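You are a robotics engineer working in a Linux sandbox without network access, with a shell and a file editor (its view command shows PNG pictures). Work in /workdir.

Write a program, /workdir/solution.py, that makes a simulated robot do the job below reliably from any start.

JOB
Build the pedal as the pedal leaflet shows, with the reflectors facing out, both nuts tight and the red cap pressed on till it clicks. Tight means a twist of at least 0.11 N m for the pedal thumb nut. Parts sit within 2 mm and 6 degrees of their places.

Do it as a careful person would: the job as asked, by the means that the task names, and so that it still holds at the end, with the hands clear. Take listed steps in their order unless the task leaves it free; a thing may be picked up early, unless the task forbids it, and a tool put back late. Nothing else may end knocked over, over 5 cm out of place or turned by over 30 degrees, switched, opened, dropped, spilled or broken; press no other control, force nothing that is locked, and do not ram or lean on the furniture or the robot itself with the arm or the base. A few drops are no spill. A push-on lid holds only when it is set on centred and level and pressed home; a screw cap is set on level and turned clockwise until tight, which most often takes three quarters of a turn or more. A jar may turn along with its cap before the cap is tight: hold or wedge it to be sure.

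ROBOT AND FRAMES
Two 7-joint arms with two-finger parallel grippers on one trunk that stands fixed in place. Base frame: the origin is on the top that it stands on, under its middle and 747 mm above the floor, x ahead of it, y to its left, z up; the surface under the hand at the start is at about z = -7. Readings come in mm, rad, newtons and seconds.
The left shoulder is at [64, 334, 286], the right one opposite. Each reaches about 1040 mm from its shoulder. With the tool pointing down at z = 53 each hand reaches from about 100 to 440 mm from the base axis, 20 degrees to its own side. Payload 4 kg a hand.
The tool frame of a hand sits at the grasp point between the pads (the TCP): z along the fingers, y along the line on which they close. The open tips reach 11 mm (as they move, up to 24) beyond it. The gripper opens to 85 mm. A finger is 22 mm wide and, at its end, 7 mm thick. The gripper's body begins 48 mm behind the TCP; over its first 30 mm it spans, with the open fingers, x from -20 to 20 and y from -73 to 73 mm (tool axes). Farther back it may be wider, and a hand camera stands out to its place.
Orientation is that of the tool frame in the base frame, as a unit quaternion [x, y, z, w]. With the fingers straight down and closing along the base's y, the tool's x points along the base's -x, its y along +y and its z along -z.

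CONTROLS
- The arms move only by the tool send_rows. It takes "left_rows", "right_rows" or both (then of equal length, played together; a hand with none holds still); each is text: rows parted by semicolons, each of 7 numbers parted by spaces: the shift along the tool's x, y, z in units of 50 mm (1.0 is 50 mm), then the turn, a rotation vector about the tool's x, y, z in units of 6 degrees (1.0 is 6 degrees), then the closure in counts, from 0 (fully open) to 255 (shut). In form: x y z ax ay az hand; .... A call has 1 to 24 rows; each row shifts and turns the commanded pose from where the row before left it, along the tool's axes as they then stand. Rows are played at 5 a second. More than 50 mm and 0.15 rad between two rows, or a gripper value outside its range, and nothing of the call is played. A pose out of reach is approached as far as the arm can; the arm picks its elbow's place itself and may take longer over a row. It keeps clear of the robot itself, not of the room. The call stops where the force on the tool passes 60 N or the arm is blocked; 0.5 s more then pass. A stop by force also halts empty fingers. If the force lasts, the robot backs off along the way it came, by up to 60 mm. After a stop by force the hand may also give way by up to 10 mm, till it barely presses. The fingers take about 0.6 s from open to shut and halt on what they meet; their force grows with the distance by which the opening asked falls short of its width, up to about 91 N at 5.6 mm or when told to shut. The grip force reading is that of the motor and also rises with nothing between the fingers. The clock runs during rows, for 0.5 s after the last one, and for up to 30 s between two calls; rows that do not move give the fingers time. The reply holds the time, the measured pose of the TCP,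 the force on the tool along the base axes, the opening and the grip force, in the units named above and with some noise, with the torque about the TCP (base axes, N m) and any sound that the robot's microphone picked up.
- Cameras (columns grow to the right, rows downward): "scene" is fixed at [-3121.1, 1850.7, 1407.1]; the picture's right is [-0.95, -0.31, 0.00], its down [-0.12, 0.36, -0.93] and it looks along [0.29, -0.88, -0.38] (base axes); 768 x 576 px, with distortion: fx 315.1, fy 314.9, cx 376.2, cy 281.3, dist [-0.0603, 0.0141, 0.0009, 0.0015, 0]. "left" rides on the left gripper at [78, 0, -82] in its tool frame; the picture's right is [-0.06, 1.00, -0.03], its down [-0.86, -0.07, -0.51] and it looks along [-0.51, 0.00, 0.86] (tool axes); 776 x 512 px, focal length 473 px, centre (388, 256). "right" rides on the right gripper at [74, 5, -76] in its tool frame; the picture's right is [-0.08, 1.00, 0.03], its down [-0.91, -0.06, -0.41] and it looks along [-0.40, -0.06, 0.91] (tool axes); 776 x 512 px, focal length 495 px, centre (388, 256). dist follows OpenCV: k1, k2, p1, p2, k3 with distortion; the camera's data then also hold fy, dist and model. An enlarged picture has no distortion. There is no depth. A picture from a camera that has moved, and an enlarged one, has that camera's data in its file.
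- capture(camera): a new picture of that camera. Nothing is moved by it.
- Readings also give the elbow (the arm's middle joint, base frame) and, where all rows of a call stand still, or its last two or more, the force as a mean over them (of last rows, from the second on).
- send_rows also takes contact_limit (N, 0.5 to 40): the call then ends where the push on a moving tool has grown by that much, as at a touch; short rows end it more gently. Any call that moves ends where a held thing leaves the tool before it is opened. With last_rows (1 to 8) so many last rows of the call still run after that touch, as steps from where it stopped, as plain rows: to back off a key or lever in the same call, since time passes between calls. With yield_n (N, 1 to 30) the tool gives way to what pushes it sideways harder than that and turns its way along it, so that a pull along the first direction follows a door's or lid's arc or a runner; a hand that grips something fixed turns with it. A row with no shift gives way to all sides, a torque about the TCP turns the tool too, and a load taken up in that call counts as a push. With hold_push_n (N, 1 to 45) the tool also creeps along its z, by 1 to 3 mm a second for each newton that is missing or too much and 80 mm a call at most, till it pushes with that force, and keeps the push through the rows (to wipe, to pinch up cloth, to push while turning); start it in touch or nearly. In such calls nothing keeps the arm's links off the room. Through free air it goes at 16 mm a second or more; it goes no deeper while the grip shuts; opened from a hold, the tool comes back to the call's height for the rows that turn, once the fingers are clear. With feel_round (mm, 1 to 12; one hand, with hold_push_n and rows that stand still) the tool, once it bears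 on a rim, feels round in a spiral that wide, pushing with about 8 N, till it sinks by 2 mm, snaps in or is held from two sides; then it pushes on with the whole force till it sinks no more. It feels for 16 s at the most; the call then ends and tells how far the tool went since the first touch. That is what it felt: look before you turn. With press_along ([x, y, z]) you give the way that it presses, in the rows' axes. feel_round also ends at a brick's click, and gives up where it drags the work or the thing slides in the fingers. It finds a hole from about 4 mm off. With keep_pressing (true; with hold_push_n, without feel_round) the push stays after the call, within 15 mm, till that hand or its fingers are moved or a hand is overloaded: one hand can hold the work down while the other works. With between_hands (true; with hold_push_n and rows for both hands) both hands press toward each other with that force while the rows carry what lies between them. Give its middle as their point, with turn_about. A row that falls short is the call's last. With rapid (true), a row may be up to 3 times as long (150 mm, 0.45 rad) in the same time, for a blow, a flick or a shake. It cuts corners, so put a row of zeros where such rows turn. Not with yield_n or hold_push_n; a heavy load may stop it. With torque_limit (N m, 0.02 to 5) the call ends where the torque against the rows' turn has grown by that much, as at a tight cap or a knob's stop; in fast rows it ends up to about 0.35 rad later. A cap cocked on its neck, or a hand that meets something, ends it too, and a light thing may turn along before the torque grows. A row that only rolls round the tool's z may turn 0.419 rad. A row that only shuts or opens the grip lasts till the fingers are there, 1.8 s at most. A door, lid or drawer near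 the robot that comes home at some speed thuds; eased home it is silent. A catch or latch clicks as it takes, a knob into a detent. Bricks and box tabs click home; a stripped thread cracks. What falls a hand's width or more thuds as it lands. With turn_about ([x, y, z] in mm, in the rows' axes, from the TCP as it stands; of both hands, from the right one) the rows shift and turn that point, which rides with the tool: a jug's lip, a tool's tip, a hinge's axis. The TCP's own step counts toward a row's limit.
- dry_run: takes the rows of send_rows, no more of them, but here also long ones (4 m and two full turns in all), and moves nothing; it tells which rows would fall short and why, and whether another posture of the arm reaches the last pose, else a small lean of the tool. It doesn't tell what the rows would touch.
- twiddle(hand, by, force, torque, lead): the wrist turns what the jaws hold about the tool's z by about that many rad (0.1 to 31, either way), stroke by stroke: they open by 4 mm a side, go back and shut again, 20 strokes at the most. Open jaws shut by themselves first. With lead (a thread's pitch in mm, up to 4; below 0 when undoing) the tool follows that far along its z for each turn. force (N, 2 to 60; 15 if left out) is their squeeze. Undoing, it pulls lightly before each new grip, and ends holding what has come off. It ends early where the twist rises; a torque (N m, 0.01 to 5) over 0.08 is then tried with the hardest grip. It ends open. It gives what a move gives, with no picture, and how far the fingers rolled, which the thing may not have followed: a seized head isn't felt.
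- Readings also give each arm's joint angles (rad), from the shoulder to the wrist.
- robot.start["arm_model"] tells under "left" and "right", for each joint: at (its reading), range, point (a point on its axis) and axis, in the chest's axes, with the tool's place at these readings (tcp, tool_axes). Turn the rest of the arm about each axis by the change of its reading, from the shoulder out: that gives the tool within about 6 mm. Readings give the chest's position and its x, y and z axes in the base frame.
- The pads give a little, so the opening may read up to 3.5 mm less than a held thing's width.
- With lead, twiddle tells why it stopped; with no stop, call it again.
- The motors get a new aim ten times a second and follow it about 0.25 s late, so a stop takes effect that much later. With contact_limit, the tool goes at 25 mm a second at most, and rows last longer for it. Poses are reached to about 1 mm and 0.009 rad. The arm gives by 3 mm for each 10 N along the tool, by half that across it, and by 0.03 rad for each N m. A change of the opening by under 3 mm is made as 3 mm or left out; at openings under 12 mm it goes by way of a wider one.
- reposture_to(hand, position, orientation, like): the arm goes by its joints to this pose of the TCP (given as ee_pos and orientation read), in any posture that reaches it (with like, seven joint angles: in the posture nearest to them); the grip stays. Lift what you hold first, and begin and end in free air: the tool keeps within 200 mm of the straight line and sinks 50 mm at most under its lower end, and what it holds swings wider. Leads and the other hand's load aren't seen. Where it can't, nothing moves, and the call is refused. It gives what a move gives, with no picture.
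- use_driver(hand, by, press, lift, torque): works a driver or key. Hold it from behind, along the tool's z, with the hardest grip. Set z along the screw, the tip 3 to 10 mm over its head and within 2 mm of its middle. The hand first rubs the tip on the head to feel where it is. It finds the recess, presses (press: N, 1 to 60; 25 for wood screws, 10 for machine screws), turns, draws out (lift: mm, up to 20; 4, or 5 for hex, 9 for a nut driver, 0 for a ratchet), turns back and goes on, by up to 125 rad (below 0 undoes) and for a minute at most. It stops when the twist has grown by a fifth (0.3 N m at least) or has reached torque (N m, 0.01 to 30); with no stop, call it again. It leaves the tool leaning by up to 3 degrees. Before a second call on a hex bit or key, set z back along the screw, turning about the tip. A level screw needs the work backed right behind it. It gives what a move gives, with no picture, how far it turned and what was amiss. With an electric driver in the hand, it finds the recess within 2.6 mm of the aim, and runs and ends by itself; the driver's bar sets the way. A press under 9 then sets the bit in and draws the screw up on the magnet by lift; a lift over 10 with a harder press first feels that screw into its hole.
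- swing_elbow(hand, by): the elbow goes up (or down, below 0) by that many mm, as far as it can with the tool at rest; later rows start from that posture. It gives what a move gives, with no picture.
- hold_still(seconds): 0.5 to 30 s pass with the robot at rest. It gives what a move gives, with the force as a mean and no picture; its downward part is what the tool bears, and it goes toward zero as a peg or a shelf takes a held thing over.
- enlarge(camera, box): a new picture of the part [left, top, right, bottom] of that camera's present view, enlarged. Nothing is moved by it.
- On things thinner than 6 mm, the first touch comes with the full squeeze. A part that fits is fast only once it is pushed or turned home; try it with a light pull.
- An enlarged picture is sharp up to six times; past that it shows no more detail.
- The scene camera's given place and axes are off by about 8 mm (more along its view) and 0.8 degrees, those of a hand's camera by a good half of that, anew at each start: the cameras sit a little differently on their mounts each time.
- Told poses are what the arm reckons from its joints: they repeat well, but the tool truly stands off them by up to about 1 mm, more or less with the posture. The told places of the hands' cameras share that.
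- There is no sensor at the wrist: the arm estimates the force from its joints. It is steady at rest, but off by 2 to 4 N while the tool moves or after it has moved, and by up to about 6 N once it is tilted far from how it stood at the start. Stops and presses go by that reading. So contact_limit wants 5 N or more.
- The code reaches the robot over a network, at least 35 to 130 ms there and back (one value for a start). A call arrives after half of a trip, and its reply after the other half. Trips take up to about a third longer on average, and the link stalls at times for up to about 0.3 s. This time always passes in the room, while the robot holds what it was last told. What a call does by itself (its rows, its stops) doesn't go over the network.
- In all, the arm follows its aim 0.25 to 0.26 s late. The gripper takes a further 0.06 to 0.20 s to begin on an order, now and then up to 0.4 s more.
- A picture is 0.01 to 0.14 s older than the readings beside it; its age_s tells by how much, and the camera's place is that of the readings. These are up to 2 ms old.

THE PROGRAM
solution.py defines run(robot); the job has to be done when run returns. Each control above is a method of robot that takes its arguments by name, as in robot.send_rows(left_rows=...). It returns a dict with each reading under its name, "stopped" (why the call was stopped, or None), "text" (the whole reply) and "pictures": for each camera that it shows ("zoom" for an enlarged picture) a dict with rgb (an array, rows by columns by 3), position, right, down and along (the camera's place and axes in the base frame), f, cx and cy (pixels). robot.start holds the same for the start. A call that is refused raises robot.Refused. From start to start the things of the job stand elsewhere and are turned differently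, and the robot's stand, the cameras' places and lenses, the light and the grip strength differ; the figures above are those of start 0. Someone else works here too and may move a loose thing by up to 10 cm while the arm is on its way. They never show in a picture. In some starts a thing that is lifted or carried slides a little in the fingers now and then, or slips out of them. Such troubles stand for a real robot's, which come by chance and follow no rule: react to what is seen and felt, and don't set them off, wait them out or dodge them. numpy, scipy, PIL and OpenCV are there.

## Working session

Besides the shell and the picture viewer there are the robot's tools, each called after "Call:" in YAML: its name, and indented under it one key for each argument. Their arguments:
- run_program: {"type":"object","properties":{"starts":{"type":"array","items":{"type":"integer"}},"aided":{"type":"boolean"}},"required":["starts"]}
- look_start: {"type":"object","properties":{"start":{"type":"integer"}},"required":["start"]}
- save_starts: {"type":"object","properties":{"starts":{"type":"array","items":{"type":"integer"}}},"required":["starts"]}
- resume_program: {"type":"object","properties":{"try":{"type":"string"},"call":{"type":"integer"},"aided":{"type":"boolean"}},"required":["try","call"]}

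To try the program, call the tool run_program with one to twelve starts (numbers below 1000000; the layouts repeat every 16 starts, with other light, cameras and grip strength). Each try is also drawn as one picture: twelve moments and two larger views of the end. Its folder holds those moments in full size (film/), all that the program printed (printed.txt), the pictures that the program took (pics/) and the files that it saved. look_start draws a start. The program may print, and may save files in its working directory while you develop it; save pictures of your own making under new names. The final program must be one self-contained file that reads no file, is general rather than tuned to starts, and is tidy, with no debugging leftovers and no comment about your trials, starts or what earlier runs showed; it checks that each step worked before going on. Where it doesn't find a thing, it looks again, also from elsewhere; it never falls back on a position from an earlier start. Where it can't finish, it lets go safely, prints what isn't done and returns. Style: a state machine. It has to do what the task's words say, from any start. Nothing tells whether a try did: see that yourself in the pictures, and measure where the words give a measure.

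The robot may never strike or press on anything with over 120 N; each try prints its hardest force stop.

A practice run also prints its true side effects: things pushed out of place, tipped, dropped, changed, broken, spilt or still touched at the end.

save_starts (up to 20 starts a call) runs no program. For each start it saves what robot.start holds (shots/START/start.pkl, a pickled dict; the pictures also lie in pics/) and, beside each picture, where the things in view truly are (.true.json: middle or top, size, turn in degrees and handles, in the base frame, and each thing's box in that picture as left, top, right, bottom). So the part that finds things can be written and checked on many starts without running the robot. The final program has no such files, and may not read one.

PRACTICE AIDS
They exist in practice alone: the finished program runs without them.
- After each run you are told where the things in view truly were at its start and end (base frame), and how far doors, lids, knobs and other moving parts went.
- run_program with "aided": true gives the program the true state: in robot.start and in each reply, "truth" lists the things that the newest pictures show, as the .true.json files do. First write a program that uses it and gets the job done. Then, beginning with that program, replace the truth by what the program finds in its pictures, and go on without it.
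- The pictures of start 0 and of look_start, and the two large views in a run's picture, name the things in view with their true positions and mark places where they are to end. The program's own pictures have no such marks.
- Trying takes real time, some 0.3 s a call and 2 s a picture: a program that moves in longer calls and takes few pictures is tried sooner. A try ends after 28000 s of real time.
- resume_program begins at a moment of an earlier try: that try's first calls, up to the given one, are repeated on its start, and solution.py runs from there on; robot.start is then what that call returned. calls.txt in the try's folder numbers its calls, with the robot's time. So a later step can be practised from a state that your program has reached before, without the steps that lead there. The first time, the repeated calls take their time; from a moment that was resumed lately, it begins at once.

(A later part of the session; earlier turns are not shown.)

```bash
cd /workdir && cat src/f_bench.py
```

```text
# --------------------------------------------------------------------------- what is known of the bench


class Part:
    """A part where it was last seen, and how sure that sighting is."""

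    def __init__(self, kind, pose, merit=0.0):
        self.kind, self.pose, self.merit = kind, pose, merit

    @property
    def upright(self):
        return self.pose[2, 2] > 0.97 or self.kind.reversible and self.pose[2, 2] < -0.97


def best_of(parts):
    return max(parts, key=lambda part: part.merit)


class Bench:
    """The board, the jig with what has been fitted to it, and the loose parts."""

    def __init__(self, board, scale, columns):
        self.board, self.scale, self.columns = board, scale, columns
        self.jig = None
        self.fitted, self.loose = [], []
        self.off_table = None

    @property
    def board_z(self):
        return self.board[2, 3]

    @property
    def table_z(self):
        return self.board_z - self.scale * BOARD_THICKNESS

    def sized(self, pose):
        return pose @ grow(self.scale)

    def middle(self, part):
        return carry(self.sized(part.pose), part.kind.middle)

    def points(self, part):
        return carry(self.sized(part.pose), part.kind.shape.points)

    def pedal(self):
        """The jig and the parts on it, whose poses are kept relative to it."""
        return [Part(JIG, self.jig)] + [Part(part.kind, self.jig @ part.pose) for part in self.fitted]

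    def screens(self, parts):
        return [(part.kind.shape, self.sized(part.pose)) for part in parts]

    def beyond(self, places, pose, outline):
        """About how far each place lies outside an outline's box; negative within."""
        local = carry(inv(self.sized(pose)), places)[..., :2]
        return np.maximum(local - outline.max(0), outline.min(0) - local).max(-1)

    def board_colour(self, views):
        points = carry(self.sized(self.board), level_grid([-340.0, -90.0], [341, 91], 20, 0).reshape(-1, 3))
        return np.median(np.concatenate([sample(v.rgb, v.project(points)[None])[0, v.shows(points)] for v in views]), 0)

    def map_table(self, views):
        """Notes how far each place lies from the open blue top: there stand leaflets, or the table ends."""
        stack = Stack(views, WORK_AREA, 5.0, self.table_z)
        layer = stack.layer(self.table_z)
        on_board = self.beyond(stack.places, self.board, BOARD_OUTLINE) < 5
        top = cv2.morphologyEx(np.uint8(on_board | (layer[BLUE] > 0.3)), cv2.MORPH_OPEN, np.ones((3, 3)))
        labels = cv2.connectedComponents(top)[1]
        top = np.uint8(labels == np.median(labels[on_board]))
        top = cv2.morphologyEx(top, cv2.MORPH_CLOSE, cv2.getStructuringElement(cv2.MORPH_ELLIPSE, (13, 13)))
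        self.off_table = 5 * cv2.distanceTransform(1 - top, cv2.DIST_L2, 3)

    def distance_off_table(self, places):
        return sample(self.off_table, (places[..., :2] - WORK_AREA[0]) / 5)

    def supports(self, stack, kind):
        """The heights on which a thing of this kind may rest, each with the stack's cells that it covers."""
        places, scale = stack.places, self.scale
        off_board = self.beyond(places, self.board, BOARD_OUTLINE)
        on_table = (off_board > 0) & (self.distance_off_table(places) < 30)
        for column in self.columns:
            on_table &= np.linalg.norm(places[..., :2] - column, axis=-1) > 55
        levels = [(self.table_z, on_table), (self.board_z, off_board < 4)]
        if kind is not JIG:
            off_foot = self.beyond(places, self.jig, FOOT_OUTLINE)
            off_pedal = self.beyond(places, self.jig, stadium(90, 24))
            levels = [(z, covered & (off_foot > 0)) for z, covered in levels]
            levels.append((self.board_z + scale * FOOT_HEIGHT, (off_foot < 2) & (off_pedal > 3)))
            kinds = [part.kind for part in self.fitted]
            levels.append((self.jig[2, 3] + scale * (BODY_TOP * (BLOCK in kinds) + 3 * (PLATE in kinds)), off_pedal < 0))
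            levels += [(self.board_z + scale * height, self.beyond(places, self.board, outline) < kind.size[0] / 3)
                       for outline, height, user in FIXTURES if user is kind]
        return [(z, covered.ravel()) for z, covered in levels if covered.any()]

    def refine(self, views, part, shift, sink, tilt, reach, others=()):
        """Fit a part's pose to the views, given how far off it may be: level, in height and in lean."""
        kind = part.kind
        is_round = abs(part.pose[2, 2]) > 0.97 and not kind.period
        yaw = 0 if is_round else np.degrees(min(shift, 4) / max(kind.size[:2].max() / 2, 6))
        pose, quality = fit_pose(views, kind.shape, part.pose, [shift, shift, sink, tilt, tilt, yaw], reach,
                                 self.screens(others), self.scale * kind.middle, self.scale)
        return Part(kind, pose, quality * self.colour_share(views, Part(kind, pose), others))

    def colour_share(self, views, part, others=()):
        """1 if the part's own colour shows where it should, down to 0. Bare metal just mustn't look warm."""
        metal = part.kind.colour is None or part.kind is BEARING and not part.upright
        core, shares = carry(self.sized(part.pose), part.kind.core), [[0.5]]
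        for view in views if len(core) else ():
            shown = view.shows(core)
            for shape, pose in self.screens(others):
                shown &= ~shape.hides(carry(inv(pose), core), carry(inv(pose), view.camera[:3, 3]), 0)
            colours = colours_of(sample(view.rgb, view.project(core)[None])[0, shown], view.hand.white).T
            shares.append(1 - 1.3 * (colours[AMBER] + colours[RED]) if metal else colours[part.kind.colour])
        return ramp(np.concatenate(shares).mean(), 0.1, 0.5)

    def find(self, views, stack, kind, tries):
        """Things of a kind that the views may show, the likeliest first."""
        found = []
        for score, pose in proposals(stack, kind, self.scale, self.supports(stack, kind), tries):
            middle = self.middle(Part(kind, pose))
            near = sorted((view for view in views if view.shows(middle[None])[0]),
                          key=lambda view: np.linalg.norm(view.camera[:3, 3] - middle) / view.focal)[:4]
            if near:
                part = self.refine(near, Part(kind, pose), 1.5 * stack.cell, 0.5, 0, 2 * stack.cell,
                                   [] if kind is JIG else self.pedal())
                found.append(Part(kind, part.pose, part.merit * np.sqrt(min(score, 1))))
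        fitted = [] if kind is JIG else [part for part in self.pedal() if part.kind is kind]
        found = [part for part in found if not any(self.overlap(part, other) for other in fitted)]
        return sorted(found, key=lambda part: -part.merit)

    def find_jig(self, views):
        """Look for the jig all over the bench; its x is kept toward where it pointed before."""
        found = self.find(views, Stack(views, WORK_AREA, 3.0, self.table_z), JIG, 2)
        if not found or found[0].merit < 0.3:
            raise Trouble("the jig is not to be seen")
        before = self.board if self.jig is None else self.jig
        self.jig = found[0].pose @ turn(180 * Z * (found[0].pose[:3, 0] @ before[:3, 0] < 0))

    def overlap(self, a, b):
        return any(one.kind.shape.distance(carry(inv(self.sized(one.pose)), [self.middle(other)]))[0] < 5
                   for one, other in ((a, b), (b, a)))

    def crowds(self, sighting, part):
        """Whether a new sighting of a part lies where another one is known to be."""
        return any(self.overlap(sighting, other) for other in self.loose if other is not part)

    def take_stock(self, views, wanted, mistaken):
        """List the loose parts anew. Sightings like those that proved mistaken count less."""
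        stack = Stack(views, WORK_AREA, 1.5, self.table_z)
        sightings = [part for kind in dict.fromkeys(wanted) for part in self.find(views, stack, kind, 8)]
        for part in sightings:
            part.merit *= 0.6 ** sum(other.kind is part.kind and self.overlap(part, other) for other in mistaken)
        self.loose, wanted = [], list(wanted)
        for part in sorted(sightings, key=lambda part: -part.merit):
            if part.merit > 0.12 and part.kind in wanted and not any(self.overlap(part, p) for p in self.loose):
                self.loose.append(part)
                wanted.remove(part.kind)

    def study(self, views, part):
        """The best reading of close views of a part's surroundings. It may lean on something there."""
        place, pedal = self.middle(part)[:2], self.pedal()
        stack = Stack(views, np.array([place - 75, place + 75]), 1.0, self.table_z)
        guesses = [guess for guess in self.find(views, stack, part.kind, 8) if not self.crowds(guess, part)]
        level = [self.refine(views, guess, 1, 0.7, 0, 1, pedal) for guess in guesses[:3] + [part]]
        best = best_of(level)
        if best.merit > 0.62:
            return best
        lean = 12 if part.kind.size.max() > 40 else 30
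        starts = [Part(part.kind, nudged(one.pose, np.r_[0, 0, 2, tip], self.scale * part.kind.middle))
                  for one in level for tip in (0 * X, lean * X, -lean * X, lean * Y, -lean * Y)]
        leaning = best_of(self.refine(views, start, 3, 4, lean / 2, 5, pedal) for start in starts)
        leaning = self.refine(views, leaning, 1, 1, lean / 6, 2, pedal)
        return leaning if leaning.merit > best.merit + 0.06 else best

    def twins(self, part, pivot):
        """The part, and the part turned about a pivot in the way that looks much the same from afar."""
        kind, about = part.kind, frame(self.scale * pivot)
        if kind.period != 360 and kind.reversible:
            return [part]
        return [part, Part(kind, part.pose @ about @ turn(180 * (Z if kind.period else X)) @ inv(about))]

    def confirm(self, view, part):
        """A loose part's pose in a close view from above."""
        return best_of(self.refine([view], twin, 2, 0.3, 0, 3.5, self.pedal())
                       for twin in self.twins(part, part.kind.centre))

    def follow_jig(self, view, others=()):
        """Measure the jig anew in a close view. Returns whether it was still about where it had been."""
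        level = raised(self.jig, self.board_z + self.scale * JIG_RISE - self.jig[2, 3])
        seen = self.refine([view], Part(JIG, level), 2, 0.3, 0, 4, [*self.pedal()[1:], *others])
        if seen.merit > 0.35:
            self.jig = seen.pose
        return seen.merit > 0.35

    def block_at(self, x):
        return next(part for part in self.fitted if part.kind is BLOCK and part.pose[0, 3] * x > 0)

    def follow_block(self, view, x, others=()):
        """Measure how the tread block on one side stands on its rod. Returns by how much it is turned."""
        block = self.block_at(x)
        rest = [part for part in self.pedal() if part.kind is not BLOCK]
        seen = self.refine([view], Part(BLOCK, self.jig @ block.pose), 0.8, 0.2, 0, 2, [*rest, *others])
        block.pose = inv(self.jig) @ seen.pose
        return wrap(bearing_of(block.pose[:3, 0]), 180)

    def seat(self, step):
        if step.kind is REFLECTOR:
            return self.jig @ self.block_at(step.x).pose @ frame(self.scale * SLOT_X * X)
        return self.jig @ frame(self.scale * (step.x * X + step.z * Z), spin(180 * Z * (step.x < 0)))

    def find_on_jig(self, view, step):
        """The best reading of a step's part on the jig: home, stuck on its way down, or the wrong way round."""
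        seat, pedal = self.seat(step), self.pedal()
        readings = [self.refine([view], twin, 0.5, 1.0, 1.5, 1.5, pedal)
                    for height in np.arange(0, self.scale * (step.entry - step.z) + 2, 3)
                    for twin in self.twins(Part(step.kind, raised(seat, height)), step.kind.middle)]
        return readings[0] if readings[0].merit > best_of(readings).merit - 0.04 else best_of(readings)

    def find_in_hand(self, view, kind, held):
        """Where a held part sits in the tool frame: about as it was taken, unless it has plainly slid."""
        pivot = carry(inv(held), (tip_reach(view.gap) - kind.bite) * Z)
        twist = 1.0 if kind.period else 0.1
        readings = []
        for sigma, reach, handicap in (([0.4, 0.7, 0.4, 0.7, 1.5, twist], 2, 0), ([0.7, 1, 5, 1.5, 8, twist], 9, 0.08)):
            pose, quality = fit_pose([view], kind.shape, view.tool @ held, sigma, reach, (), pivot, self.scale, view.tool)
            merit = quality * self.colour_share([view], Part(kind, pose)) - handicap
            readings.append(Part(kind, inv(view.tool) @ pose, merit))
        return best_of(readings)
```

```bash
cd /workdir && cat src/a_geom.py src/b_shapes.py
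```

```text
import contextlib
import enum
import functools
import itertools

import cv2
import numpy as np
from scipy.spatial.transform import Rotation

# --------------------------------------------------------------------------- frames

X, Y, Z = np.eye(3)


def unit(v):
    return v / (np.linalg.norm(v, axis=-1, keepdims=True) + 1e-12)


def wrap(degrees, period=360.0):
    return (degrees + period / 2) % period - period / 2


def ramp(value, low, high):
    return np.clip((value - low) / (high - low), 0, 1)


def spin(degrees):
    """The rotation matrix of a rotation vector given in degrees."""
    return cv2.Rodrigues(np.radians(np.asarray(degrees, float)))[0]


def unspin(rotation):
    return Rotation.from_matrix(rotation).as_rotvec(degrees=True)


def frame(place=(0, 0, 0), rotation=None):
    pose = np.eye(4)
    pose[:3, 3] = place
    if rotation is not None:
        pose[:3, :3] = rotation
    return pose


def turn(degrees):
    return frame(rotation=spin(degrees))


def grow(scale):
    return np.diag([scale, scale, scale, 1.0])


def raised(pose, height):
    return frame(height * Z) @ pose


def carry(pose, points):
    return np.asarray(points, float) @ pose[:3, :3].T + pose[:3, 3]


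def bearing_of(vector):
    return np.degrees(np.arctan2(vector[1], vector[0]))


def angle_between(a, b):
    return np.degrees(np.arccos(np.clip(unit(a) @ unit(b), -1, 1)))


def swing_onto(start, goal):
    """The least rotation that lays one direction on another."""
    return spin(unit(np.cross(start, goal)) * angle_between(start, goal))


def halfway(a, b):
    return frame((a[:3, 3] + b[:3, 3]) / 2, a[:3, :3] @ spin(unspin(a[:3, :3].T @ b[:3, :3]) / 2))


inv = np.linalg.inv

# --------------------------------------------------------------------------- shapes


def circle(radius, x=0.0, y=0.0, sides=40):
    angles = np.arange(sides) * 2 * np.pi / sides
    return np.c_[x + radius * np.cos(angles), y + radius * np.sin(angles)]


def rectangle(x0, x1, y0, y1):
    return np.array([[x0, y0], [x1, y0], [x1, y1], [x0, y1]], float)


def stadium(length, width):
    angles = np.linspace(-np.pi / 2, np.pi / 2, 15)
    end = np.c_[(length - width) / 2 + width / 2 * np.cos(angles), width / 2 * np.sin(angles)]
    return np.r_[end, -end]


class Shape:
    """A rigid thing: points along its edges, and the convex solids that can hide them."""

    def __init__(self, spacing):
        self.spacing = spacing
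        self.points, self.tangents, self.side_a, self.side_b = (np.zeros((0, 3)) for _ in range(4))
        self.crease = np.zeros(0)
        self.solids, self.corners = [], []

    def edge(self, start, end, side_a, side_b, crease=1.0):
        """An edge between two faces; crease is its weight where it is not on the outline."""
        start, end = np.asarray(start, float), np.asarray(end, float)
        count = max(1, round(np.linalg.norm(end - start) / self.spacing))
        along = (np.arange(count)[:, None] + 0.5) / count
        self.points = np.r_[self.points, start + along * (end - start)]
        self.tangents = np.r_[self.tangents, [unit(end - start)] * count]
        self.side_a = np.r_[self.side_a, [side_a] * count]
        self.side_b = np.r_[self.side_b, [side_b] * count]
        self.crease = np.r_[self.crease, [crease] * count]
        return self

    def mark(self, outline, z, facing=1, weight=1.0):
        """A closed line on a level face: a hole's rim or a change of colour."""
        for a, b in zip(outline, np.roll(outline, -1, 0)):
            self.edge([*a, z], [*b, z], facing * Z, facing * Z, weight)
        return self

    @staticmethod
    def walls(outline, z0, z1, top):
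        low = np.c_[outline, np.full(len(outline), z0)]
        high = np.c_[outline if top is None else top, np.full(len(outline), z1)]
        return low, high, unit(np.cross(np.roll(low, -1, 0) - low, high - low))

    def wire(self, outline, z0, z1, top=None, creases=(1.0, 1.0, 1.0)):
        """The edges of a prism or frustum; creases weigh its foot, side and top edges."""
        low, high, normals = self.walls(outline, z0, z1, top)
        for i in range(len(low)):
            if creases[0] is not None:
                self.edge(low[i - 1], low[i], normals[i - 1], -Z, creases[0])
            if creases[2] is not None:
                self.edge(high[i - 1], high[i], normals[i - 1], Z, creases[2])
            sharp = normals[i - 1] @ normals[i] < 0.8
            self.edge(low[i], high[i], normals[i - 1], normals[i], creases[1] * sharp)
        return self

    def bulk(self, outline, z0, z1, top=None):
        low, high, normals = self.walls(outline, z0, z1, top)
        self.corners.append(np.r_[low, high])
        self.solids.append(np.r_[np.c_[normals, -np.sum(normals * low, 1)],
                                 [[0, 0, -1, z0], [0, 0, 1, -z1]]])
        return self

    def solid(self, outline, z0, z1, top=None, creases=(1.0, 1.0, 1.0)):
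        return self.wire(outline, z0, z1, top, creases).bulk(outline, z0, z1, top)

    def weights(self, eye):
        """How well each edge point should show from the eye, hiding aside."""
        rays = eye - self.points
        a = np.sum(rays * self.side_a, 1) > 0
        b = np.sum(rays * self.side_b, 1) > 0
        return np.where(a != b, 1.0, self.crease * (a & b))

    def hides(self, points, eye, margin):
        """Which of the points the solids, swollen by the margin, hide from the eye."""
        hidden = np.zeros(len(points), bool)
        for planes in self.solids:
            at_point = points @ planes[:, :3].T + planes[:, 3] - margin
            at_eye = planes[:, :3] @ eye + planes[:, 3] - margin
            change = at_point - at_eye
            crossing = at_point / np.where(np.abs(change) < 1e-9, 1e-9, change)
            enter = np.where(at_point > 0, np.where(at_eye > 0, 2, crossing), 0).max(1)
            leave = np.where((at_eye > 0) & (at_point <= 0), crossing, 1).min(1)
            hidden |= enter < leave
        return hidden

    def distance(self, points):
        """A lower bound of the points' distances from the solids; negative inside."""
        return np.min([(points @ p[:, :3].T + p[:, 3]).max(1) for p in self.solids], 0)


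# --------------------------------------------------------------------------- the kit
# Nominal sizes in mm; the kit's common scale is measured. A part's frame stands on its
# underside, on the axis of its hole. The jig's frame lies on the lower plate, x along the rods.

ROD_X, SLOT_X = 28.0, 11.3
ROD_TOP, SPINDLE_TOP, BODY_TOP, PLATE_TOP = 78.3, 75.6, 64.0, 67.0
JIG_RISE, FOOT_HEIGHT, BOARD_THICKNESS = 41.2, 19.6, 12.0
BOARD_OUTLINE = rectangle(-360, 360, -110, 110)
FOOT_OUTLINE = rectangle(-64.7, 64.7, -44.7, 44.7)


def bearing_shape():
    shape = Shape(1.5).solid(circle(9.5), 0.5, 6.0, creases=(0.2, 0, 0.2))
    for radius in (8.28, 6.46):
        shape.mark(circle(radius), 6.5, 1, 2.0).mark(circle(radius), 0, -1, 2.0)
    return shape


def barrel_shape():
    shape = Shape(2.5).solid(circle(12.45), 0.6, 63.4, creases=(0.7, 0, 0.7))
    for radius, weight in ((11.9, 0.3), (10.3, 0.6)):
        shape.mark(circle(radius), 64, 1, weight).mark(circle(radius), 0, -1, weight)
    return shape


def block_shape():
    half = np.array([(-11, -10), (15.2, -10), (15.2, -4.6), (13.45, -4.6), (13.45, -6.4), (9.15, -6.4)])
    shape = Shape(1.5).wire(np.r_[half, half[::-1] * [1, -1]], 0, 64, creases=(0.4, 0.2, 0.4))
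    shape.bulk(rectangle(-11, 9.15, -10, 10), 0, 64)
    for y0, y1, lip0, lip1 in ((-10, -6.4, -10, -4.6), (6.4, 10, 4.6, 10)):
        shape.bulk(rectangle(0, 15.2, y0, y1), 0, 64).bulk(rectangle(13.45, 15.2, lip0, lip1), 0, 64)
    hole = rectangle(-2.85, 2.85, -2.85, 2.85)
    return shape.mark(hole, 64).mark(hole, 0, -1)


def reflector_shape():
    return Shape(1.2).solid(rectangle(-1.75, 1.75, -5.95, 5.95), 0.1, 61.9, creases=(0.2, 0.1, 0.2))


def plate_shape():
    shape = Shape(2.0).solid(stadium(90, 24), 0, 3, creases=(0.5, 0, 0.5))
    for hole in (circle(5.25, sides=20), circle(2.8, -ROD_X, sides=16), circle(2.8, ROD_X, sides=16)):
        shape.mark(hole, 3).mark(hole, 0, -1)
    return shape


def nut_shape():
    shape = Shape(1.5).solid(circle(6.3), 0, 3.6, creases=(0.5, 0, None))
    shape.solid(circle(9.2), 3.5, 13.4, creases=(0.4, 0, 0)).mark(circle(8.68), 14, 1, 0.8)
    return shape.mark(circle(3.67, sides=24), 14).mark(circle(3.2, sides=24), 0, -1)


def cap_shape():
    shape = Shape(1.5).solid(circle(8.87), 0.1, 10.7, creases=(0.4, 0, 0))
    shape.solid(circle(8.87), 10.7, 13, circle(7.5), creases=(None, 0, 0.5))
    return shape.mark(circle(5.1, sides=24), 0, -1)


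def jig_shape():
    shape = Shape(3.0).solid(stadium(90, 24), -3, 0, creases=(0, 0, 1))
    shape.solid(circle(4.87), 0, 73.8, creases=(0, 0, 0))
    shape.solid(circle(4.87, sides=24), 73.8, SPINDLE_TOP, circle(3.7, sides=24), creases=(None, 0, 0.5))
    for x in (-ROD_X, ROD_X):
        shape.solid(rectangle(x - 2.5, x + 2.5, -2.5, 2.5), 0, 63.6, creases=(0, 0.3, 0.3))
        shape.solid(circle(2.5, x, sides=20), 63.5, 76.6, creases=(None, 0, 0))
        shape.solid(circle(2.5, x, sides=12), 76.6, ROD_TOP, circle(1.5, x, sides=12), creases=(None, 0, 1))
    shape.spacing = 6.0
    return shape.solid(FOOT_OUTLINE, -JIG_RISE, FOOT_HEIGHT - JIG_RISE, creases=(0, 0, 0.4))


AMBER, RED, BLACK, BLUE, NAVY = range(5)


class Kind:
    """A sort of thing: its shape, the ways it can lie, and its colour with points that show it.

    A way to lie is a turn from upright, with the period of its look about the vertical (0: round).
    It is held at the height hold, with the finger tips bite beyond. A reversible thing is the same
    upside down."""

    def __init__(self, name, shape, ways, hold=0.0, bite=0.0, colour=None, core=(), reversible=True):
        self.name, self.shape, self.hold, self.bite = name, shape, hold, bite
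        self.colour, self.core, self.reversible = colour, np.reshape(core, (-1, 3)), reversible
        self.ways = [(turn(tip), period) for tip, period in ways]
        self.period = ways[0][1]
        self.low, self.high = shape.points.min(0), shape.points.max(0)
        self.size = self.high - self.low
        self.centre = (self.low + self.high) / 2
        self.middle = self.centre * Z
        self.tall = self.size[2] > 40


def layers_of(outline, heights):
    return [(x, y, z) for x, y in outline for z in heights]


UPRIGHT, OVER, ON_BACK, ON_FRONT, ON_SIDE, ON_COLLAR = 0 * X, 180 * X, -90 * Y, 90 * Y, 90 * X, 51 * X
EITHER_WAY_UP = [(UPRIGHT, 0), (OVER, 0), (ON_SIDE, 360)]
BEARING = Kind("bearing", bearing_shape(), [(UPRIGHT, 0), (ON_SIDE, 180)], hold=3.25, bite=3.0,
               colour=BLUE, core=layers_of(circle(7.4, sides=12), [6.5]))
BARREL = Kind("barrel", barrel_shape(), [(UPRIGHT, 0), (ON_SIDE, 180)], hold=54, bite=10,
              core=layers_of(circle(8, sides=4), [6, 24, 40, 58]))
BLOCK = Kind("tread block", block_shape(), [(UPRIGHT, 360), (ON_BACK, 180), (ON_FRONT, 180), (ON_SIDE, 360)],
             hold=54, bite=10, colour=BLACK, core=layers_of(rectangle(-8, 12, -7.5, 7.5), [4, 22, 42, 60, 62]))
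REFLECTOR = Kind("reflector", reflector_shape(), [(UPRIGHT, 180), (ON_BACK, 180), (ON_SIDE, 180)],
                 hold=54, bite=8, colour=AMBER, core=layers_of([(0, -4), (0, 4)], [4, 14, 24, 34, 43, 52, 59]))
PLATE = Kind("end plate", plate_shape(), [(UPRIGHT, 180)], hold=1.5, bite=3.5)
NUT = Kind("thumb nut", nut_shape(), [*EITHER_WAY_UP, (ON_COLLAR, 360)], hold=8.5, bite=5,
           colour=AMBER, core=layers_of(circle(6.3, sides=10), [10]), reversible=False)
CAP = Kind("red cap", cap_shape(), EITHER_WAY_UP, hold=6.5, bite=4.5,
           colour=RED, core=layers_of(circle(6.3, sides=10), [7]), reversible=False)
JIG = Kind("jig", jig_shape(), [(UPRIGHT, 180)], colour=BLUE, reversible=False,
           core=layers_of([(x, y) for x in (-55, -20, 20, 55) for y in (-34, 34)], [FOOT_HEIGHT - JIG_RISE]))
BOARD = Shape(14.0).solid(BOARD_OUTLINE, -BOARD_THICKNESS, 0, creases=(0, 0, 0))

# The wooden pegs, rests and holders that are fixed to the board: outline, height and what rests on top.
FIXTURES = ([(circle(8, x, -75), 8.0, BEARING) for x in (160, 230)]
            + [(rectangle(x - 4, x + 4, 40, 80), 12.0, PLATE) for x in (211, 249)]
            + [(rectangle(x - 10, x + 10, 10.5, 39.5), 16.0, None) for x in (-280, -190)])


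class Step:
    """One part to fit. x and z give its seat in the jig's frame. Its underside meets the jig at the
    height entry and slides freely down to rest. A snug part has to be pressed, by fingers straddle apart."""

    def __init__(self, title, kind, x, z, entry, straddle, rest=None, snug=False):
        self.title, self.kind, self.x, self.z, self.straddle = title, kind, x, z, straddle
        self.entry, self.rest, self.snug = entry, z if rest is None else rest, snug


LEAFLET = [
    Step("lower bearing", BEARING, 0, 0, SPINDLE_TOP, 13),
    Step("barrel", BARREL, 0, 0, SPINDLE_TOP, 15, rest=10.0, snug=True),
    Step("upper bearing", BEARING, 0, 57.4, SPINDLE_TOP, 13, snug=True),
    Step("first tread block", BLOCK, ROD_X, 0, ROD_TOP, 12),
    Step("second tread block", BLOCK, -ROD_X, 0, ROD_TOP, 12),
    Step("first reflector", REFLECTOR, ROD_X + SLOT_X, 0, BODY_TOP, 0),
    Step("second reflector", REFLECTOR, -ROD_X - SLOT_X, 0, BODY_TOP, 0),
    Step("end plate", PLATE, 0, BODY_TOP, ROD_TOP, 14),
    Step("first thumb nut", NUT, ROD_X, PLATE_TOP, ROD_TOP, 26, rest=71.5),
    Step("second thumb nut", NUT, -ROD_X, PLATE_TOP, ROD_TOP, 26, rest=71.5),
    Step("red cap", CAP, 0, 67.7, SPINDLE_TOP, 0, rest=69.0, snug=True),
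]

# --------------------------------------------------------------------------- the gripper


def tip_reach(gap):
    """How far the finger tips stand beyond the TCP; they swing on 57.5 mm links."""
    return -33.3 + np.sqrt(57.5 ** 2 - (gap / 2 - 5.5) ** 2)


def finger_boxes(gap):
    """One finger as boxes in the tool frame: half width in x, then the spans in y and z."""
    y, tip = gap / 2, tip_reach(gap)
    return [(11, y, y + 6.6, tip - 37, tip - 2), (8.5, y, y + 6.6, tip - 37, tip),
            (8, y + 6, y + 13.5, tip - 40, tip - 6), (19.5, y + 1, y + 15, tip - 58, tip - 37.5),
            (14, y + 1, y + 32, tip - 58, tip - 40), (20, 0.6 * y, 0.5 * y + 52, -55, tip - 54)]


@functools.lru_cache(maxsize=None)
def jaws_shape(gap):
    shape = Shape(5.0).bulk(rectangle(-20, 20, -70, 70), -95, -48)
    for half, y0, y1, z0, z1 in finger_boxes(gap):
        shape.bulk(rectangle(-half, half, y0, y1), z0, z1).bulk(rectangle(-half, half, -y1, -y0), z0, z1)
    return shape


def box_points(low, high, spacing):
    """Points all over the faces of a box."""
    axes = [np.linspace(a, b, 1 + int(np.ceil((b - a) / spacing))) for a, b in zip(low, high)]
    points = np.stack(np.meshgrid(*axes), -1).reshape(-1, 3)
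    return points[np.any((points == low) | (points == high), 1)]


@functools.lru_cache(maxsize=None)
def finger_points(gaps):
    """Points on both fingers at each of these openings."""
    one = np.concatenate([box_points((-half, y0, z0), (half, y1, z1), 4.0)
                          for gap in gaps for half, y0, y1, z0, z1 in finger_boxes(gap)[:3]])
    return np.r_[one, one * [1, -1, 1]]


@functools.lru_cache(maxsize=None)
def body_points(gap):
    """Points on the knuckles, the palm, the camera and the wrist."""
    knuckle = np.concatenate([box_points((-half, y0, z0), (half, y1, z1), 12.0)
                              for half, y0, y1, z0, z1 in finger_boxes(gap)[3:]])
    wrist = layers_of(circle(45, sides=20), np.arange(-78, -350, -15)) + layers_of(circle(32, sides=14), [-78])
    return np.r_[knuckle, knuckle * [1, -1, 1], box_points((-20, -40, -50), (20, 40, -48), 12.0),
                 box_points((50, -46, -115), (102, 46, -70), 14.0), wrist]


def strip_shape():
    """The light flank of a finger pad that faces the camera, from the middle of the pad's tip."""
    shape = Shape(1.0)
    for y in (-2.5, 2.5):
        shape.edge([11, y, -36], [11, y, -11], X, X)
    shape.spacing = 0.25
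    return shape.edge([11, -2, -36.7], [11, 2, -36.7], X, X).edge([10.3, -2, -1.7], [10.3, 2, -1.7], X, X)


STRIP = strip_shape()
```

```bash
cd /workdir && cat src/c_fit.py src/d_hand.py
```

```text
# --------------------------------------------------------------------------- pictures and edge fitting


class View:
    """One picture of a hand camera. The hand's correction turns the told camera into the true one."""

    def __init__(self, picture, hand, gap):
        self.hand, self.gap = hand, gap
        self.rgb = np.ascontiguousarray(picture["rgb"])
        self.focal = float(picture["f"])
        self.centre = np.array([picture["cx"], picture["cy"]], float) - 0.5
        self.size = np.array(self.rgb.shape[1::-1])
        self.told = camera_pose(picture)
        self.tone = np.log(cv2.GaussianBlur(self.rgb.astype(np.float32), (0, 0), 0.7) + 40)

    @property
    def camera(self):
        return self.told @ self.hand.correction

    @property
    def tool(self):
        return self.told @ inv(self.hand.told_mount)

    def pixels(self, in_camera):
        return self.centre + self.focal * in_camera[..., :2] / np.maximum(in_camera[..., 2:], 1.0)

    def project(self, points):
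        return self.pixels(carry(inv(self.camera), points))

    def holds(self, pixels, border=3):
        return np.all((pixels > border) & (pixels < self.size - 1 - border), -1)

    def fingers(self):
        return jaws_shape(round(self.gap * 2) / 2), self.tool

    def shows(self, points):
        """Which points of the base frame lie in the picture and clear of the fingers."""
        jaws, tool = self.fingers()
        hidden = jaws.hides(carry(inv(tool), points), self.hand.mount[:3, 3], 1.0)
        return self.holds(self.project(points)) & ~hidden


def camera_pose(picture):
    axes = np.array([picture["right"], picture["down"], picture["along"]], float).T
    return frame(picture["position"], Rotation.from_matrix(axes).as_matrix())


def sample(image, pixels):
    return cv2.remap(image, pixels.astype(np.float32), None, cv2.INTER_LINEAR,
                     borderMode=cv2.BORDER_REPLICATE)


class Sight:
    """A shape in one view; place(x) gives its pose in the camera for the unknowns x."""

    def __init__(self, view, shape, place, screens=()):
        self.view, self.shape, self.place = view, shape, place
        self.screens = [(other, inv(pose) @ view.camera) for other, pose in screens]

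    def visible(self, x):
        pose = self.place(x)
        eye = inv(pose)[:3, 3]
        weights = self.shape.weights(eye)
        chosen = np.flatnonzero(weights)
        points = carry(pose, self.shape.points[chosen])
        tangents = unit(self.shape.tangents[chosen] @ pose[:3, :3].T)
        across = np.linalg.norm(np.cross(tangents, unit(points)), axis=1)
        keep = (points[:, 2] > 20) & self.view.holds(self.view.pixels(points), 6) & (across > 0.15)
        keep &= ~self.shape.hides(self.shape.points[chosen], eye, -0.05)
        for other, from_camera in self.screens:
            keep &= ~other.hides(carry(from_camera, points), from_camera[:3, 3], -0.1)
        return chosen[keep], (weights[chosen] * across)[keep]

    def scan(self, x, sigma, offsets):
        """Edge strength across each visible edge point, at offsets given in mm at the thing.

        Returns the strengths, how each point moves across its edge with x (mm per sigma),
        the points' weights and the size of a pixel there."""
        chosen, weights = self.visible(x)
        if len(chosen) < 3:
            return None
        view, own = self.view, self.shape.points[chosen]
        pose = self.place(x)
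        points = carry(pose, own)
        pixels, grain = view.pixels(points), points[:, 2] / view.focal
        along = unit(view.pixels(carry(pose, own + 0.1 * self.shape.tangents[chosen])) - pixels)
        normal = along[:, ::-1] * [1, -1]
        moved = [view.pixels(carry(self.place(x + 0.01 * step), own)) - pixels for step in np.diag(sigma)]
        slopes = 100 * np.sum(np.array(moved) * normal, 2).T * grain[:, None]
        line = pixels[:, None] + (offsets / grain[:, None])[..., None] * normal[:, None]
        half = np.maximum(1.0, 0.7 * (offsets[1] - offsets[0]) / grain)[:, None, None] * normal[:, None]
        rise = sum(sample(view.tone, line + half + k * along[:, None])
                   - sample(view.tone, line - half + k * along[:, None]) for k in (-1.5, 0, 1.5)) / 3
        drift = sample(view.tone, line + along[:, None]) - sample(view.tone, line - along[:, None])
        return np.maximum(contrast(rise) - contrast(drift), 0), slopes, weights, grain


def contrast(change):
    """The size of a change of tone; a change of hue counts double, as shadows have little of it."""
    grey = change.mean(-1, keepdims=True)
    return np.sqrt(grey[..., 0] ** 2 + 4 * np.mean((change - grey) ** 2, -1))


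def scan_all(sights, x, sigma, offsets):
    scans = [s for s in (sight.scan(x, sigma, offsets) for sight in sights) if s is not None]
    return [np.concatenate(part) for part in zip(*scans)] if scans else None


def search_step(sights, x, sigma, reach):
    """The change of x, within about reach mm, that lays the most edge points on edges."""
    offsets = np.linspace(-1.4 * reach, 1.4 * reach, 57)
    scan = scan_all(sights, x, sigma, offsets)
    if scan is None:
        return np.zeros(len(x))
    strength, slopes, weights, _ = (part[::1 + len(scan[0]) // 500] for part in scan)
    merit = (strength / (strength + 0.1) * weights[:, None]).astype(np.float32)
    merit[:, [0, -1]] = merit.mean(1, keepdims=True)
    random = np.random.default_rng(0)
    stiffness = np.eye(len(x)) + slopes.T @ slopes / len(slopes) * len(x) * (1.6 / reach) ** 2
    spread = np.linalg.cholesky(inv(stiffness))
    best, rows = np.zeros((1, len(x))), np.arange(len(merit))
    for width, blur in ((1.0, 2.0), (0.4, 1.2), (0.15, 0.7)):
        tries = best[random.integers(len(best), size=900)] + width * random.normal(size=(900, len(x))) @ spread.T
        tries = np.r_[best, tries]
        columns = np.rint((tries @ slopes.T - offsets[0]) / (offsets[1] - offsets[0]))
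        soft = cv2.GaussianBlur(merit, (13, 1), blur)
        scores = soft[rows, np.clip(columns, 0, len(offsets) - 1).astype(int)].mean(1)
        best = tries[np.argsort(0.001 * np.sum(tries ** 2, 1) - scores)[:12]]
    return best[0] * sigma


def nearest_edges(strength, offsets, expected, tolerance):
    """For each edge point, the offset and strength of the likeliest edge near the expected offset."""
    before, here, after = strength[:, :-2], strength[:, 1:-1], strength[:, 2:]
    peak = (here >= before) & (here > after)
    shift = np.clip(0.5 * (before - after) / np.minimum(before - 2 * here + after, -1e-9), -0.5, 0.5)
    place = offsets[1:-1] + shift * (offsets[1] - offsets[0])
    merit = peak * here / (here + 0.3) * np.exp(-0.5 * ((place - expected[:, None]) / tolerance[:, None]) ** 2)
    pick = np.arange(len(merit)), merit.argmax(1)
    return place[pick], here[pick] * peak[pick]


def fit(sights, guess, sigma, reach, start=None):
    """Fit the unknowns to the edges in the pictures. Returns them and the share of edges found."""
    guess, sigma = np.array(guess, float), np.array(sigma, float)
    x = np.array(guess if start is None else start, float)
    while reach > 0.9:
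        x += search_step(sights, x, sigma, reach)
        reach /= 3
    quality, doubt = 0.0, 0.15 if len({sight.view for sight in sights}) == 1 else 0.35
    for slack in (2.0, 1.0):
        grain = max(np.linalg.norm(carry(s.place(x), s.shape.points.mean(0))) / s.view.focal for s in sights)
        offsets = np.linspace(-1, 1, 49) * max(1.2, 5 * grain)
        scan = scan_all(sights, x, sigma, offsets)
        if scan is None:
            return x, 0.0
        strength, slopes, weights, grains = scan
        tolerance = slack * np.hypot(doubt, 0.8 * grains)
        step = np.zeros(len(x))
        for _ in range(5):
            place, found = nearest_edges(strength, offsets, slopes @ step, tolerance)
            agree = found ** 2 / (found ** 2 + 0.05 ** 2) / (1 + ((place - slopes @ step) / tolerance) ** 4)
            trust = 0.3 * weights * agree / tolerance ** 2
            step = np.linalg.solve((slopes.T * trust) @ slopes + np.eye(len(x)),
                                   slopes.T @ (trust * place) - (x - guess) / sigma)
        x += step * sigma
        quality = np.sum(weights * agree) / (np.sum(weights) + 5)
    return x, quality


def nudged(pose, x, pivot=(0, 0, 0)):
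    """The pose shifted by x[:3] and turned about its own pivot by x[3:6], along the outer axes."""
    middle = carry(pose, pivot)
    return frame(middle + x[:3], spin(x[3:6])) @ frame(-middle) @ pose


def fit_pose(views, shape, pose, sigma, reach, screens=(), pivot=(0, 0, 0), scale=1.0, axes=np.eye(4)):
    """Refine a thing's pose; sigma counts along the given axes. Returns the pose and the fit's quality.

    Its size is left a little free, lest a small error in that be read as a large one in distance."""
    local = inv(axes) @ pose

    def place(x, back):
        return back @ nudged(local, x, pivot) @ frame(-x[6] * np.array(pivot)) @ grow(scale * (1 + x[6]))

    sights = [Sight(view, shape, functools.partial(place, back=inv(view.camera) @ axes), [view.fingers(), *screens])
              for view in views]
    x, quality = fit(sights, np.zeros(7), np.maximum([*sigma, 0.012], 1e-3), reach)
    return axes @ nudged(local, x, pivot), quality


CAMERA_SIGMA = np.array([3.0, 3.0, 6.0, 0.3, 0.3, 0.3])


def correction_of(x):
    return frame(x[:3], spin(x[3:6]))


def finger_sights(views):
    """Both finger pads in each view. The unknowns correct the camera, then each view's opening."""
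    def place(x, index, side):
        gap = views[index].gap + x[6 + index]
        mount = views[index].hand.told_mount @ correction_of(x)
        return inv(mount) @ frame([0, side * (gap / 2 + 3.95), tip_reach(gap)])

    sights = [Sight(view, STRIP, functools.partial(place, index=index, side=side))
              for index, view in enumerate(views) for side in (-1, 1)]
    return sights, np.r_[CAMERA_SIGMA, [0.25] * len(views)]


def fit_camera_to_fingers(views):
    """Where a hand's camera truly sits, from pictures of its own fingers at several openings."""
    sights, sigma = finger_sights(views)
    starts = [np.r_[0, down, along, np.zeros(len(sigma) - 3)] for down in (0, -4, 4) for along in (0, -6, 6, -13, 13)]
    x, _ = max((fit(sights, 0 * sigma, sigma, 8, start) for start in starts), key=lambda result: result[1])
    return correction_of(x)


def fit_camera_to_bench(finger_views, views, board, jig, scale):
    """Fit a hand's camera, the board, the jig that stands on it and the kit's scale together."""
    sights, sigma = finger_sights(finger_views)
    sigma = np.r_[sigma, [2, 2, 0.3], [2, 2, 1], 3, 0.01]

    def poses(x):
        for pose, (dx, dy, yaw), rise in ((board, x[-8:-5], 0), (jig, x[-5:-2], JIG_RISE)):
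            yield nudged(pose, np.array([dx, dy, x[-2] + x[-1] * rise - pose[2, 3], 0, 0, yaw]))

    def place(x, view, index):
        return inv(view.told @ correction_of(x)) @ list(poses(x))[index] @ grow(x[-1])

    for view in views:
        sights += [Sight(view, BOARD, functools.partial(place, view=view, index=0),
                         [view.fingers(), (JIG.shape, jig @ grow(scale))]),
                   Sight(view, JIG.shape, functools.partial(place, view=view, index=1), [view.fingers()])]
    guess = np.r_[np.zeros(len(sigma) - 2), board[2, 3], scale]
    known = views[0].hand.correction
    x = np.r_[known[:3, 3], unspin(known[:3, :3]), guess[6:]]
    for reach in (2.5, 0, 0, 0):
        x, _ = fit(sights, guess, sigma, reach, x)
    return correction_of(x), *poses(x), x[-1]
# --------------------------------------------------------------------------- the arms

WRIST_BACK, UPPER_ARM, FOREARM = 309.5, 420.8, 314.4
GIVE = 0.4  # mm for each N
SAFE_HEIGHT = 330.0


def tool_rotation(heading, pitch=0.0):
    """Fingers down with the camera toward the heading; pitch swings the fingers toward the camera."""
    return spin(heading * Z) @ np.diag([1.0, -1.0, -1.0]) @ spin(pitch * Y)


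def heading_of(pose):
    return bearing_of(np.cross(Z, pose[:3, 1]))


def counts_of(gap):
    return int(np.clip(round(255 * (1 - gap / 85.0)), 0, 255))


class Trouble(Exception):
    """A step did not go as planned."""


class Hand:
    """One arm with its gripper and camera. aim is the commanded pose, pose the measured one."""

    def __init__(self, robot, name):
        self.robot, self.name = robot, name
        self.side = 1 if name == "left" else -1
        start = robot.start
        foot, shoulder = np.array(start["arm_model"][name]["point"][:2]) + start["chest position"]
        self.shoulder = np.array([foot[0], foot[1], shoulder[2]])
        self.clicked = False
        self.read(start)
        self.aim, self.readings = self.pose, 1
        self.counts = counts_of(self.gap)
        self.told_mount = inv(self.pose) @ camera_pose(start["pictures"][name])
        self.focal = float(start["pictures"][name]["f"])
        self.correction, self.white = np.eye(4), np.full(3, 130.0)
        self.parking = self.resting(self.side * 75)
        self.barred = []

    # ---- readings

    def read(self, reply):
        self.reply = reply
        rotation = Rotation.from_quat(reply[self.name + "_orientation"]).as_matrix()
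        self.pose = frame(reply[self.name + "_ee_pos"], rotation)
        self.force = np.array(reply[self.name + "_wrist_force"], float)
        self.gap = float(reply[self.name + "_finger_gap"])
        self.squeeze = float(reply[self.name + "_gripper_force"])
        self.joints = np.array(reply[self.name + "_joint angles"], float)
        self.clicked |= any(sound in str(reply.get("heard")) for sound in ("snap", "click"))
        return reply

    @property
    def mount(self):
        return self.told_mount @ self.correction

    def capture(self):
        return View(self.robot.capture(camera=self.name)["pictures"][self.name], self, self.gap)

    def zoom(self, points):
        """An enlarged picture that holds these points of the base frame."""
        seen = carry(inv(self.pose @ self.mount), points)
        size = np.array([776.0, 512.0])
        pixels = np.clip(size / 2 + self.focal * seen[:, :2] / np.maximum(seen[:, 2:], 1), 0, size)
        span = size * np.clip(np.max((np.ptp(pixels, axis=0) + 24) / size), 1 / 5, 1)
        corner = np.clip((pixels.min(0) + pixels.max(0) - span) / 2, 0, size - span)
        box = [int(v) for v in (*corner, *(corner + span))]
        return View(self.robot.enlarge(camera=self.name, box=box)["pictures"]["zoom"], self, self.gap)

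    # ---- kinematics

    def wrist(self, pose):
        """Where the wrist is from the shoulder."""
        return pose[:3, 3] - WRIST_BACK * pose[:3, 2] - self.shoulder

    def resting(self, bearing):
        """A high pose where the upper arm stands upright, so that the shoulder unwinds without swinging the hand."""
        return frame(self.shoulder * [1, 1, 0] + spin(bearing * Z) @ [315, 0, SAFE_HEIGHT], tool_rotation(bearing))

    def posture(self, pose):
        """The joint angles for a tool pose, with the elbow up."""
        reach = self.wrist(pose)
        length, outward = np.linalg.norm(reach), unit(reach * [1, 1, 0])
        hinge = np.array([-outward[1], outward[0], 0])
        bend = np.arccos(np.clip((length ** 2 - UPPER_ARM ** 2 - FOREARM ** 2) / (2 * UPPER_ARM * FOREARM), -1, 1))
        lean = np.arccos(reach[2] / length) - np.arctan2(FOREARM * np.sin(bend), UPPER_ARM + FOREARM * np.cos(bend))
        forearm = np.sin(lean + bend) * outward + np.cos(lean + bend) * Z
        inward = np.cos(lean + bend) * outward - np.sin(lean + bend) * Z
        fingers = pose[:3, 2]
        return np.array([-self.side * np.arctan2(outward[1], outward[0]), lean, 0.0, bend,
                         self.side * np.arctan2(fingers @ hinge, fingers @ inward),
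                         np.arccos(np.clip(fingers @ forearm, -1, 1)),
                         -self.side * np.arctan2(forearm @ pose[:3, 1], forearm @ pose[:3, 0])])

    def strain(self, pose):
        """A cost that grows toward the ends of the arm's range, and is infinite beyond them."""
        length, angles = np.linalg.norm(self.wrist(pose)), np.degrees(self.posture(pose))
        swivel, _, _, _, twist, bend, roll = np.abs(angles)
        if not 252 < length < 718 or swivel > 150 or twist > 120 or not 8 < bend < 112 or roll > 162:
            return np.inf
        refusals = sum(np.linalg.norm((pose - old)[:2, 3]) < 40 and np.linalg.norm((pose - old)[:3, :3]) < 0.6
                       for old in self.barred)
        to_other_arm = np.linalg.norm((carry(pose, -100 * Z) - self.shoulder * [1, -1, 1])[:2])
        return (8 * ramp(length, 280, 252) + 10 * ramp(length, 640, 718) + 150 * ramp(angles[0], 88, 118)
                + 8 * ramp(twist, 60, 120) + 8 * ramp(bend, 30, 8) + 8 * ramp(bend, 95, 112)
                + 10 * ramp(roll, 110, 162) + roll / 60 + 20 * ramp(to_other_arm, 130, 100) + 200 * refusals)

    def wound_heading(self, pose, roll=0.0):
        """The tool's heading, counted so that the wrist's last joint is nearest to that angle."""
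        middle = bearing_of(self.wrist(pose)) - self.side * np.degrees(roll)
        return middle + wrap(heading_of(pose) - middle)

    def route(self, goals, step):
        """Poses from the aim through the goals, one for each row. The wrist never winds through its stop."""
        poses, start, heading = [], self.aim, self.wound_heading(self.aim, self.joints[6])
        for goal in goals:
            sweep = wrap(heading_of(goal) - heading)
            if abs(sweep) > 10:
                sweep = self.wound_heading(goal) - heading
            lean = tool_rotation(heading).T @ start[:3, :3]
            swing = unspin(lean.T @ tool_rotation(heading + sweep).T @ goal[:3, :3])
            shift = goal[:3, 3] - start[:3, 3]
            count = np.ceil(max(np.linalg.norm(shift) / step, (np.linalg.norm(swing) + abs(sweep)) / 8, 1e-6))
            poses += [frame(start[:3, 3] + t * shift, tool_rotation(heading + t * sweep) @ lean @ spin(t * swing))
                      for t in np.arange(1, count + 1) / count]
            start, heading = goal, heading + sweep
        return poses

    # ---- motion

    def rows(self, poses):
        rows, last = [], self.aim
        for pose in poses:
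            change = inv(last) @ pose
            numbers = [*(change[:3, 3] / 50), *(unspin(change[:3, :3]) / 6)]
            rows.append(" ".join(f"{v:.6f}" for v in numbers) + f" {self.counts}")
            last = pose
        return {self.name + "_rows": "; ".join(rows)}

    def play(self, poses, **options):
        """Play one row for each pose. Returns why the robot stopped, or None."""
        for first in range(0, len(poses), 24):
            batch = poses[first:first + 24]
            reply = self.read(self.robot.send_rows(**self.rows(batch), **options))
            self.aim = batch[-1]
            if reply["stopped"] or "hold_push_n" in options:
                self.forget_aim()
            if reply["stopped"]:
                return reply["stopped"]
        return None

    def forget_aim(self):
        self.aim, self.readings = self.pose, 0

    def miss(self, goal):
        """How far the tool stands from a pose, in mm, with 1 mm for each degree."""
        change = inv(goal) @ self.pose
        return np.linalg.norm(change[:3, 3]) + np.linalg.norm(unspin(change[:3, :3]))

    def go(self, *goals, step=40.0, slack=3.0):
        """Move through free air. Each arrival also sharpens the estimate of the commanded pose."""
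        stopped = self.play(self.route(goals, step) + [goals[-1]])
        if stopped and "left the tool" in stopped and len(goals) == 1:
            stopped = self.play(self.route(goals, step) + [goals[-1]])
        if stopped:
            raise Trouble(f"the {self.name} arm was stopped on its way: {stopped}")
        for corrections_left in (2, 1, 0):
            miss, change = self.miss(goals[-1]), inv(self.aim) @ self.pose
            self.readings = min(self.readings + 1, 4) if miss < 3 else 1
            self.aim = self.aim @ frame(change[:3, 3] / self.readings, spin(unspin(change[:3, :3]) / self.readings))
            if not (corrections_left and 3 <= miss <= 25):
                break
            self.play(self.route(goals[-1:], 10.0) + [goals[-1]])
        if miss > slack:
            raise Trouble(f"the {self.name} arm fell short of its aim")

    def can_follow(self, goals):
        poses = self.route(goals, 200.0)
        keep = np.unique(np.linspace(0, len(poses) - 1, 24).round().astype(int))
        return "every row is in reach" in self.robot.dry_run(**self.rows([poses[i] for i in keep]))["text"]

    def approach(self, goal, step, limit):
        """Move till the goal or a touch. Returns whether something was touched."""
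        before = self.force
        stopped = self.play(self.route([goal], step), contact_limit=limit)
        return bool(stopped) or np.linalg.norm(self.force - before) > limit

    def push_down(self, force, seconds, **options):
        """Press straight down where the tool stands, then ease off by as much as the arm has given."""
        down = [float(v) for v in -self.aim[2, :3]]
        if not self.play([self.aim] * round(5 * seconds), hold_push_n=force, press_along=down, **options):
            self.aim = raised(self.pose, -GIVE * force)
            self.play([self.pose] * 2)

    def open_to(self, gap):
        if self.counts != counts_of(gap):
            self.counts = counts_of(gap)
            self.play([self.aim])

    def grips(self, width):
        return self.squeeze > 8 and width - 3.3 < self.gap < width + 2.5

    def twiddle(self, **options):
        reply = self.read(self.robot.twiddle(hand=self.name, **options))
        self.counts = counts_of(self.gap)
        self.forget_aim()
        return reply

    def is_twisted(self):
        return abs(self.joints[0]) > 2.75 or abs(self.joints[2]) > 2.95 or abs(self.joints[4]) > 2.2

    def straighten(self):
        """Take up the plain elbow-up posture where the tool stands, if the arm finds a way to it."""
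        pose = self.aim
        for _ in range(3):
            with contextlib.suppress(self.robot.Refused):
                self.read(self.robot.reposture_to(
                    hand=self.name, position=pose[:3, 3].tolist(), like=self.posture(pose).tolist(),
                    orientation=Rotation.from_matrix(pose[:3, :3]).as_quat().tolist()))
                break
            with contextlib.suppress(self.robot.Refused):
                self.read(self.robot.swing_elbow(hand=self.name, by=100))
        self.forget_aim()
```

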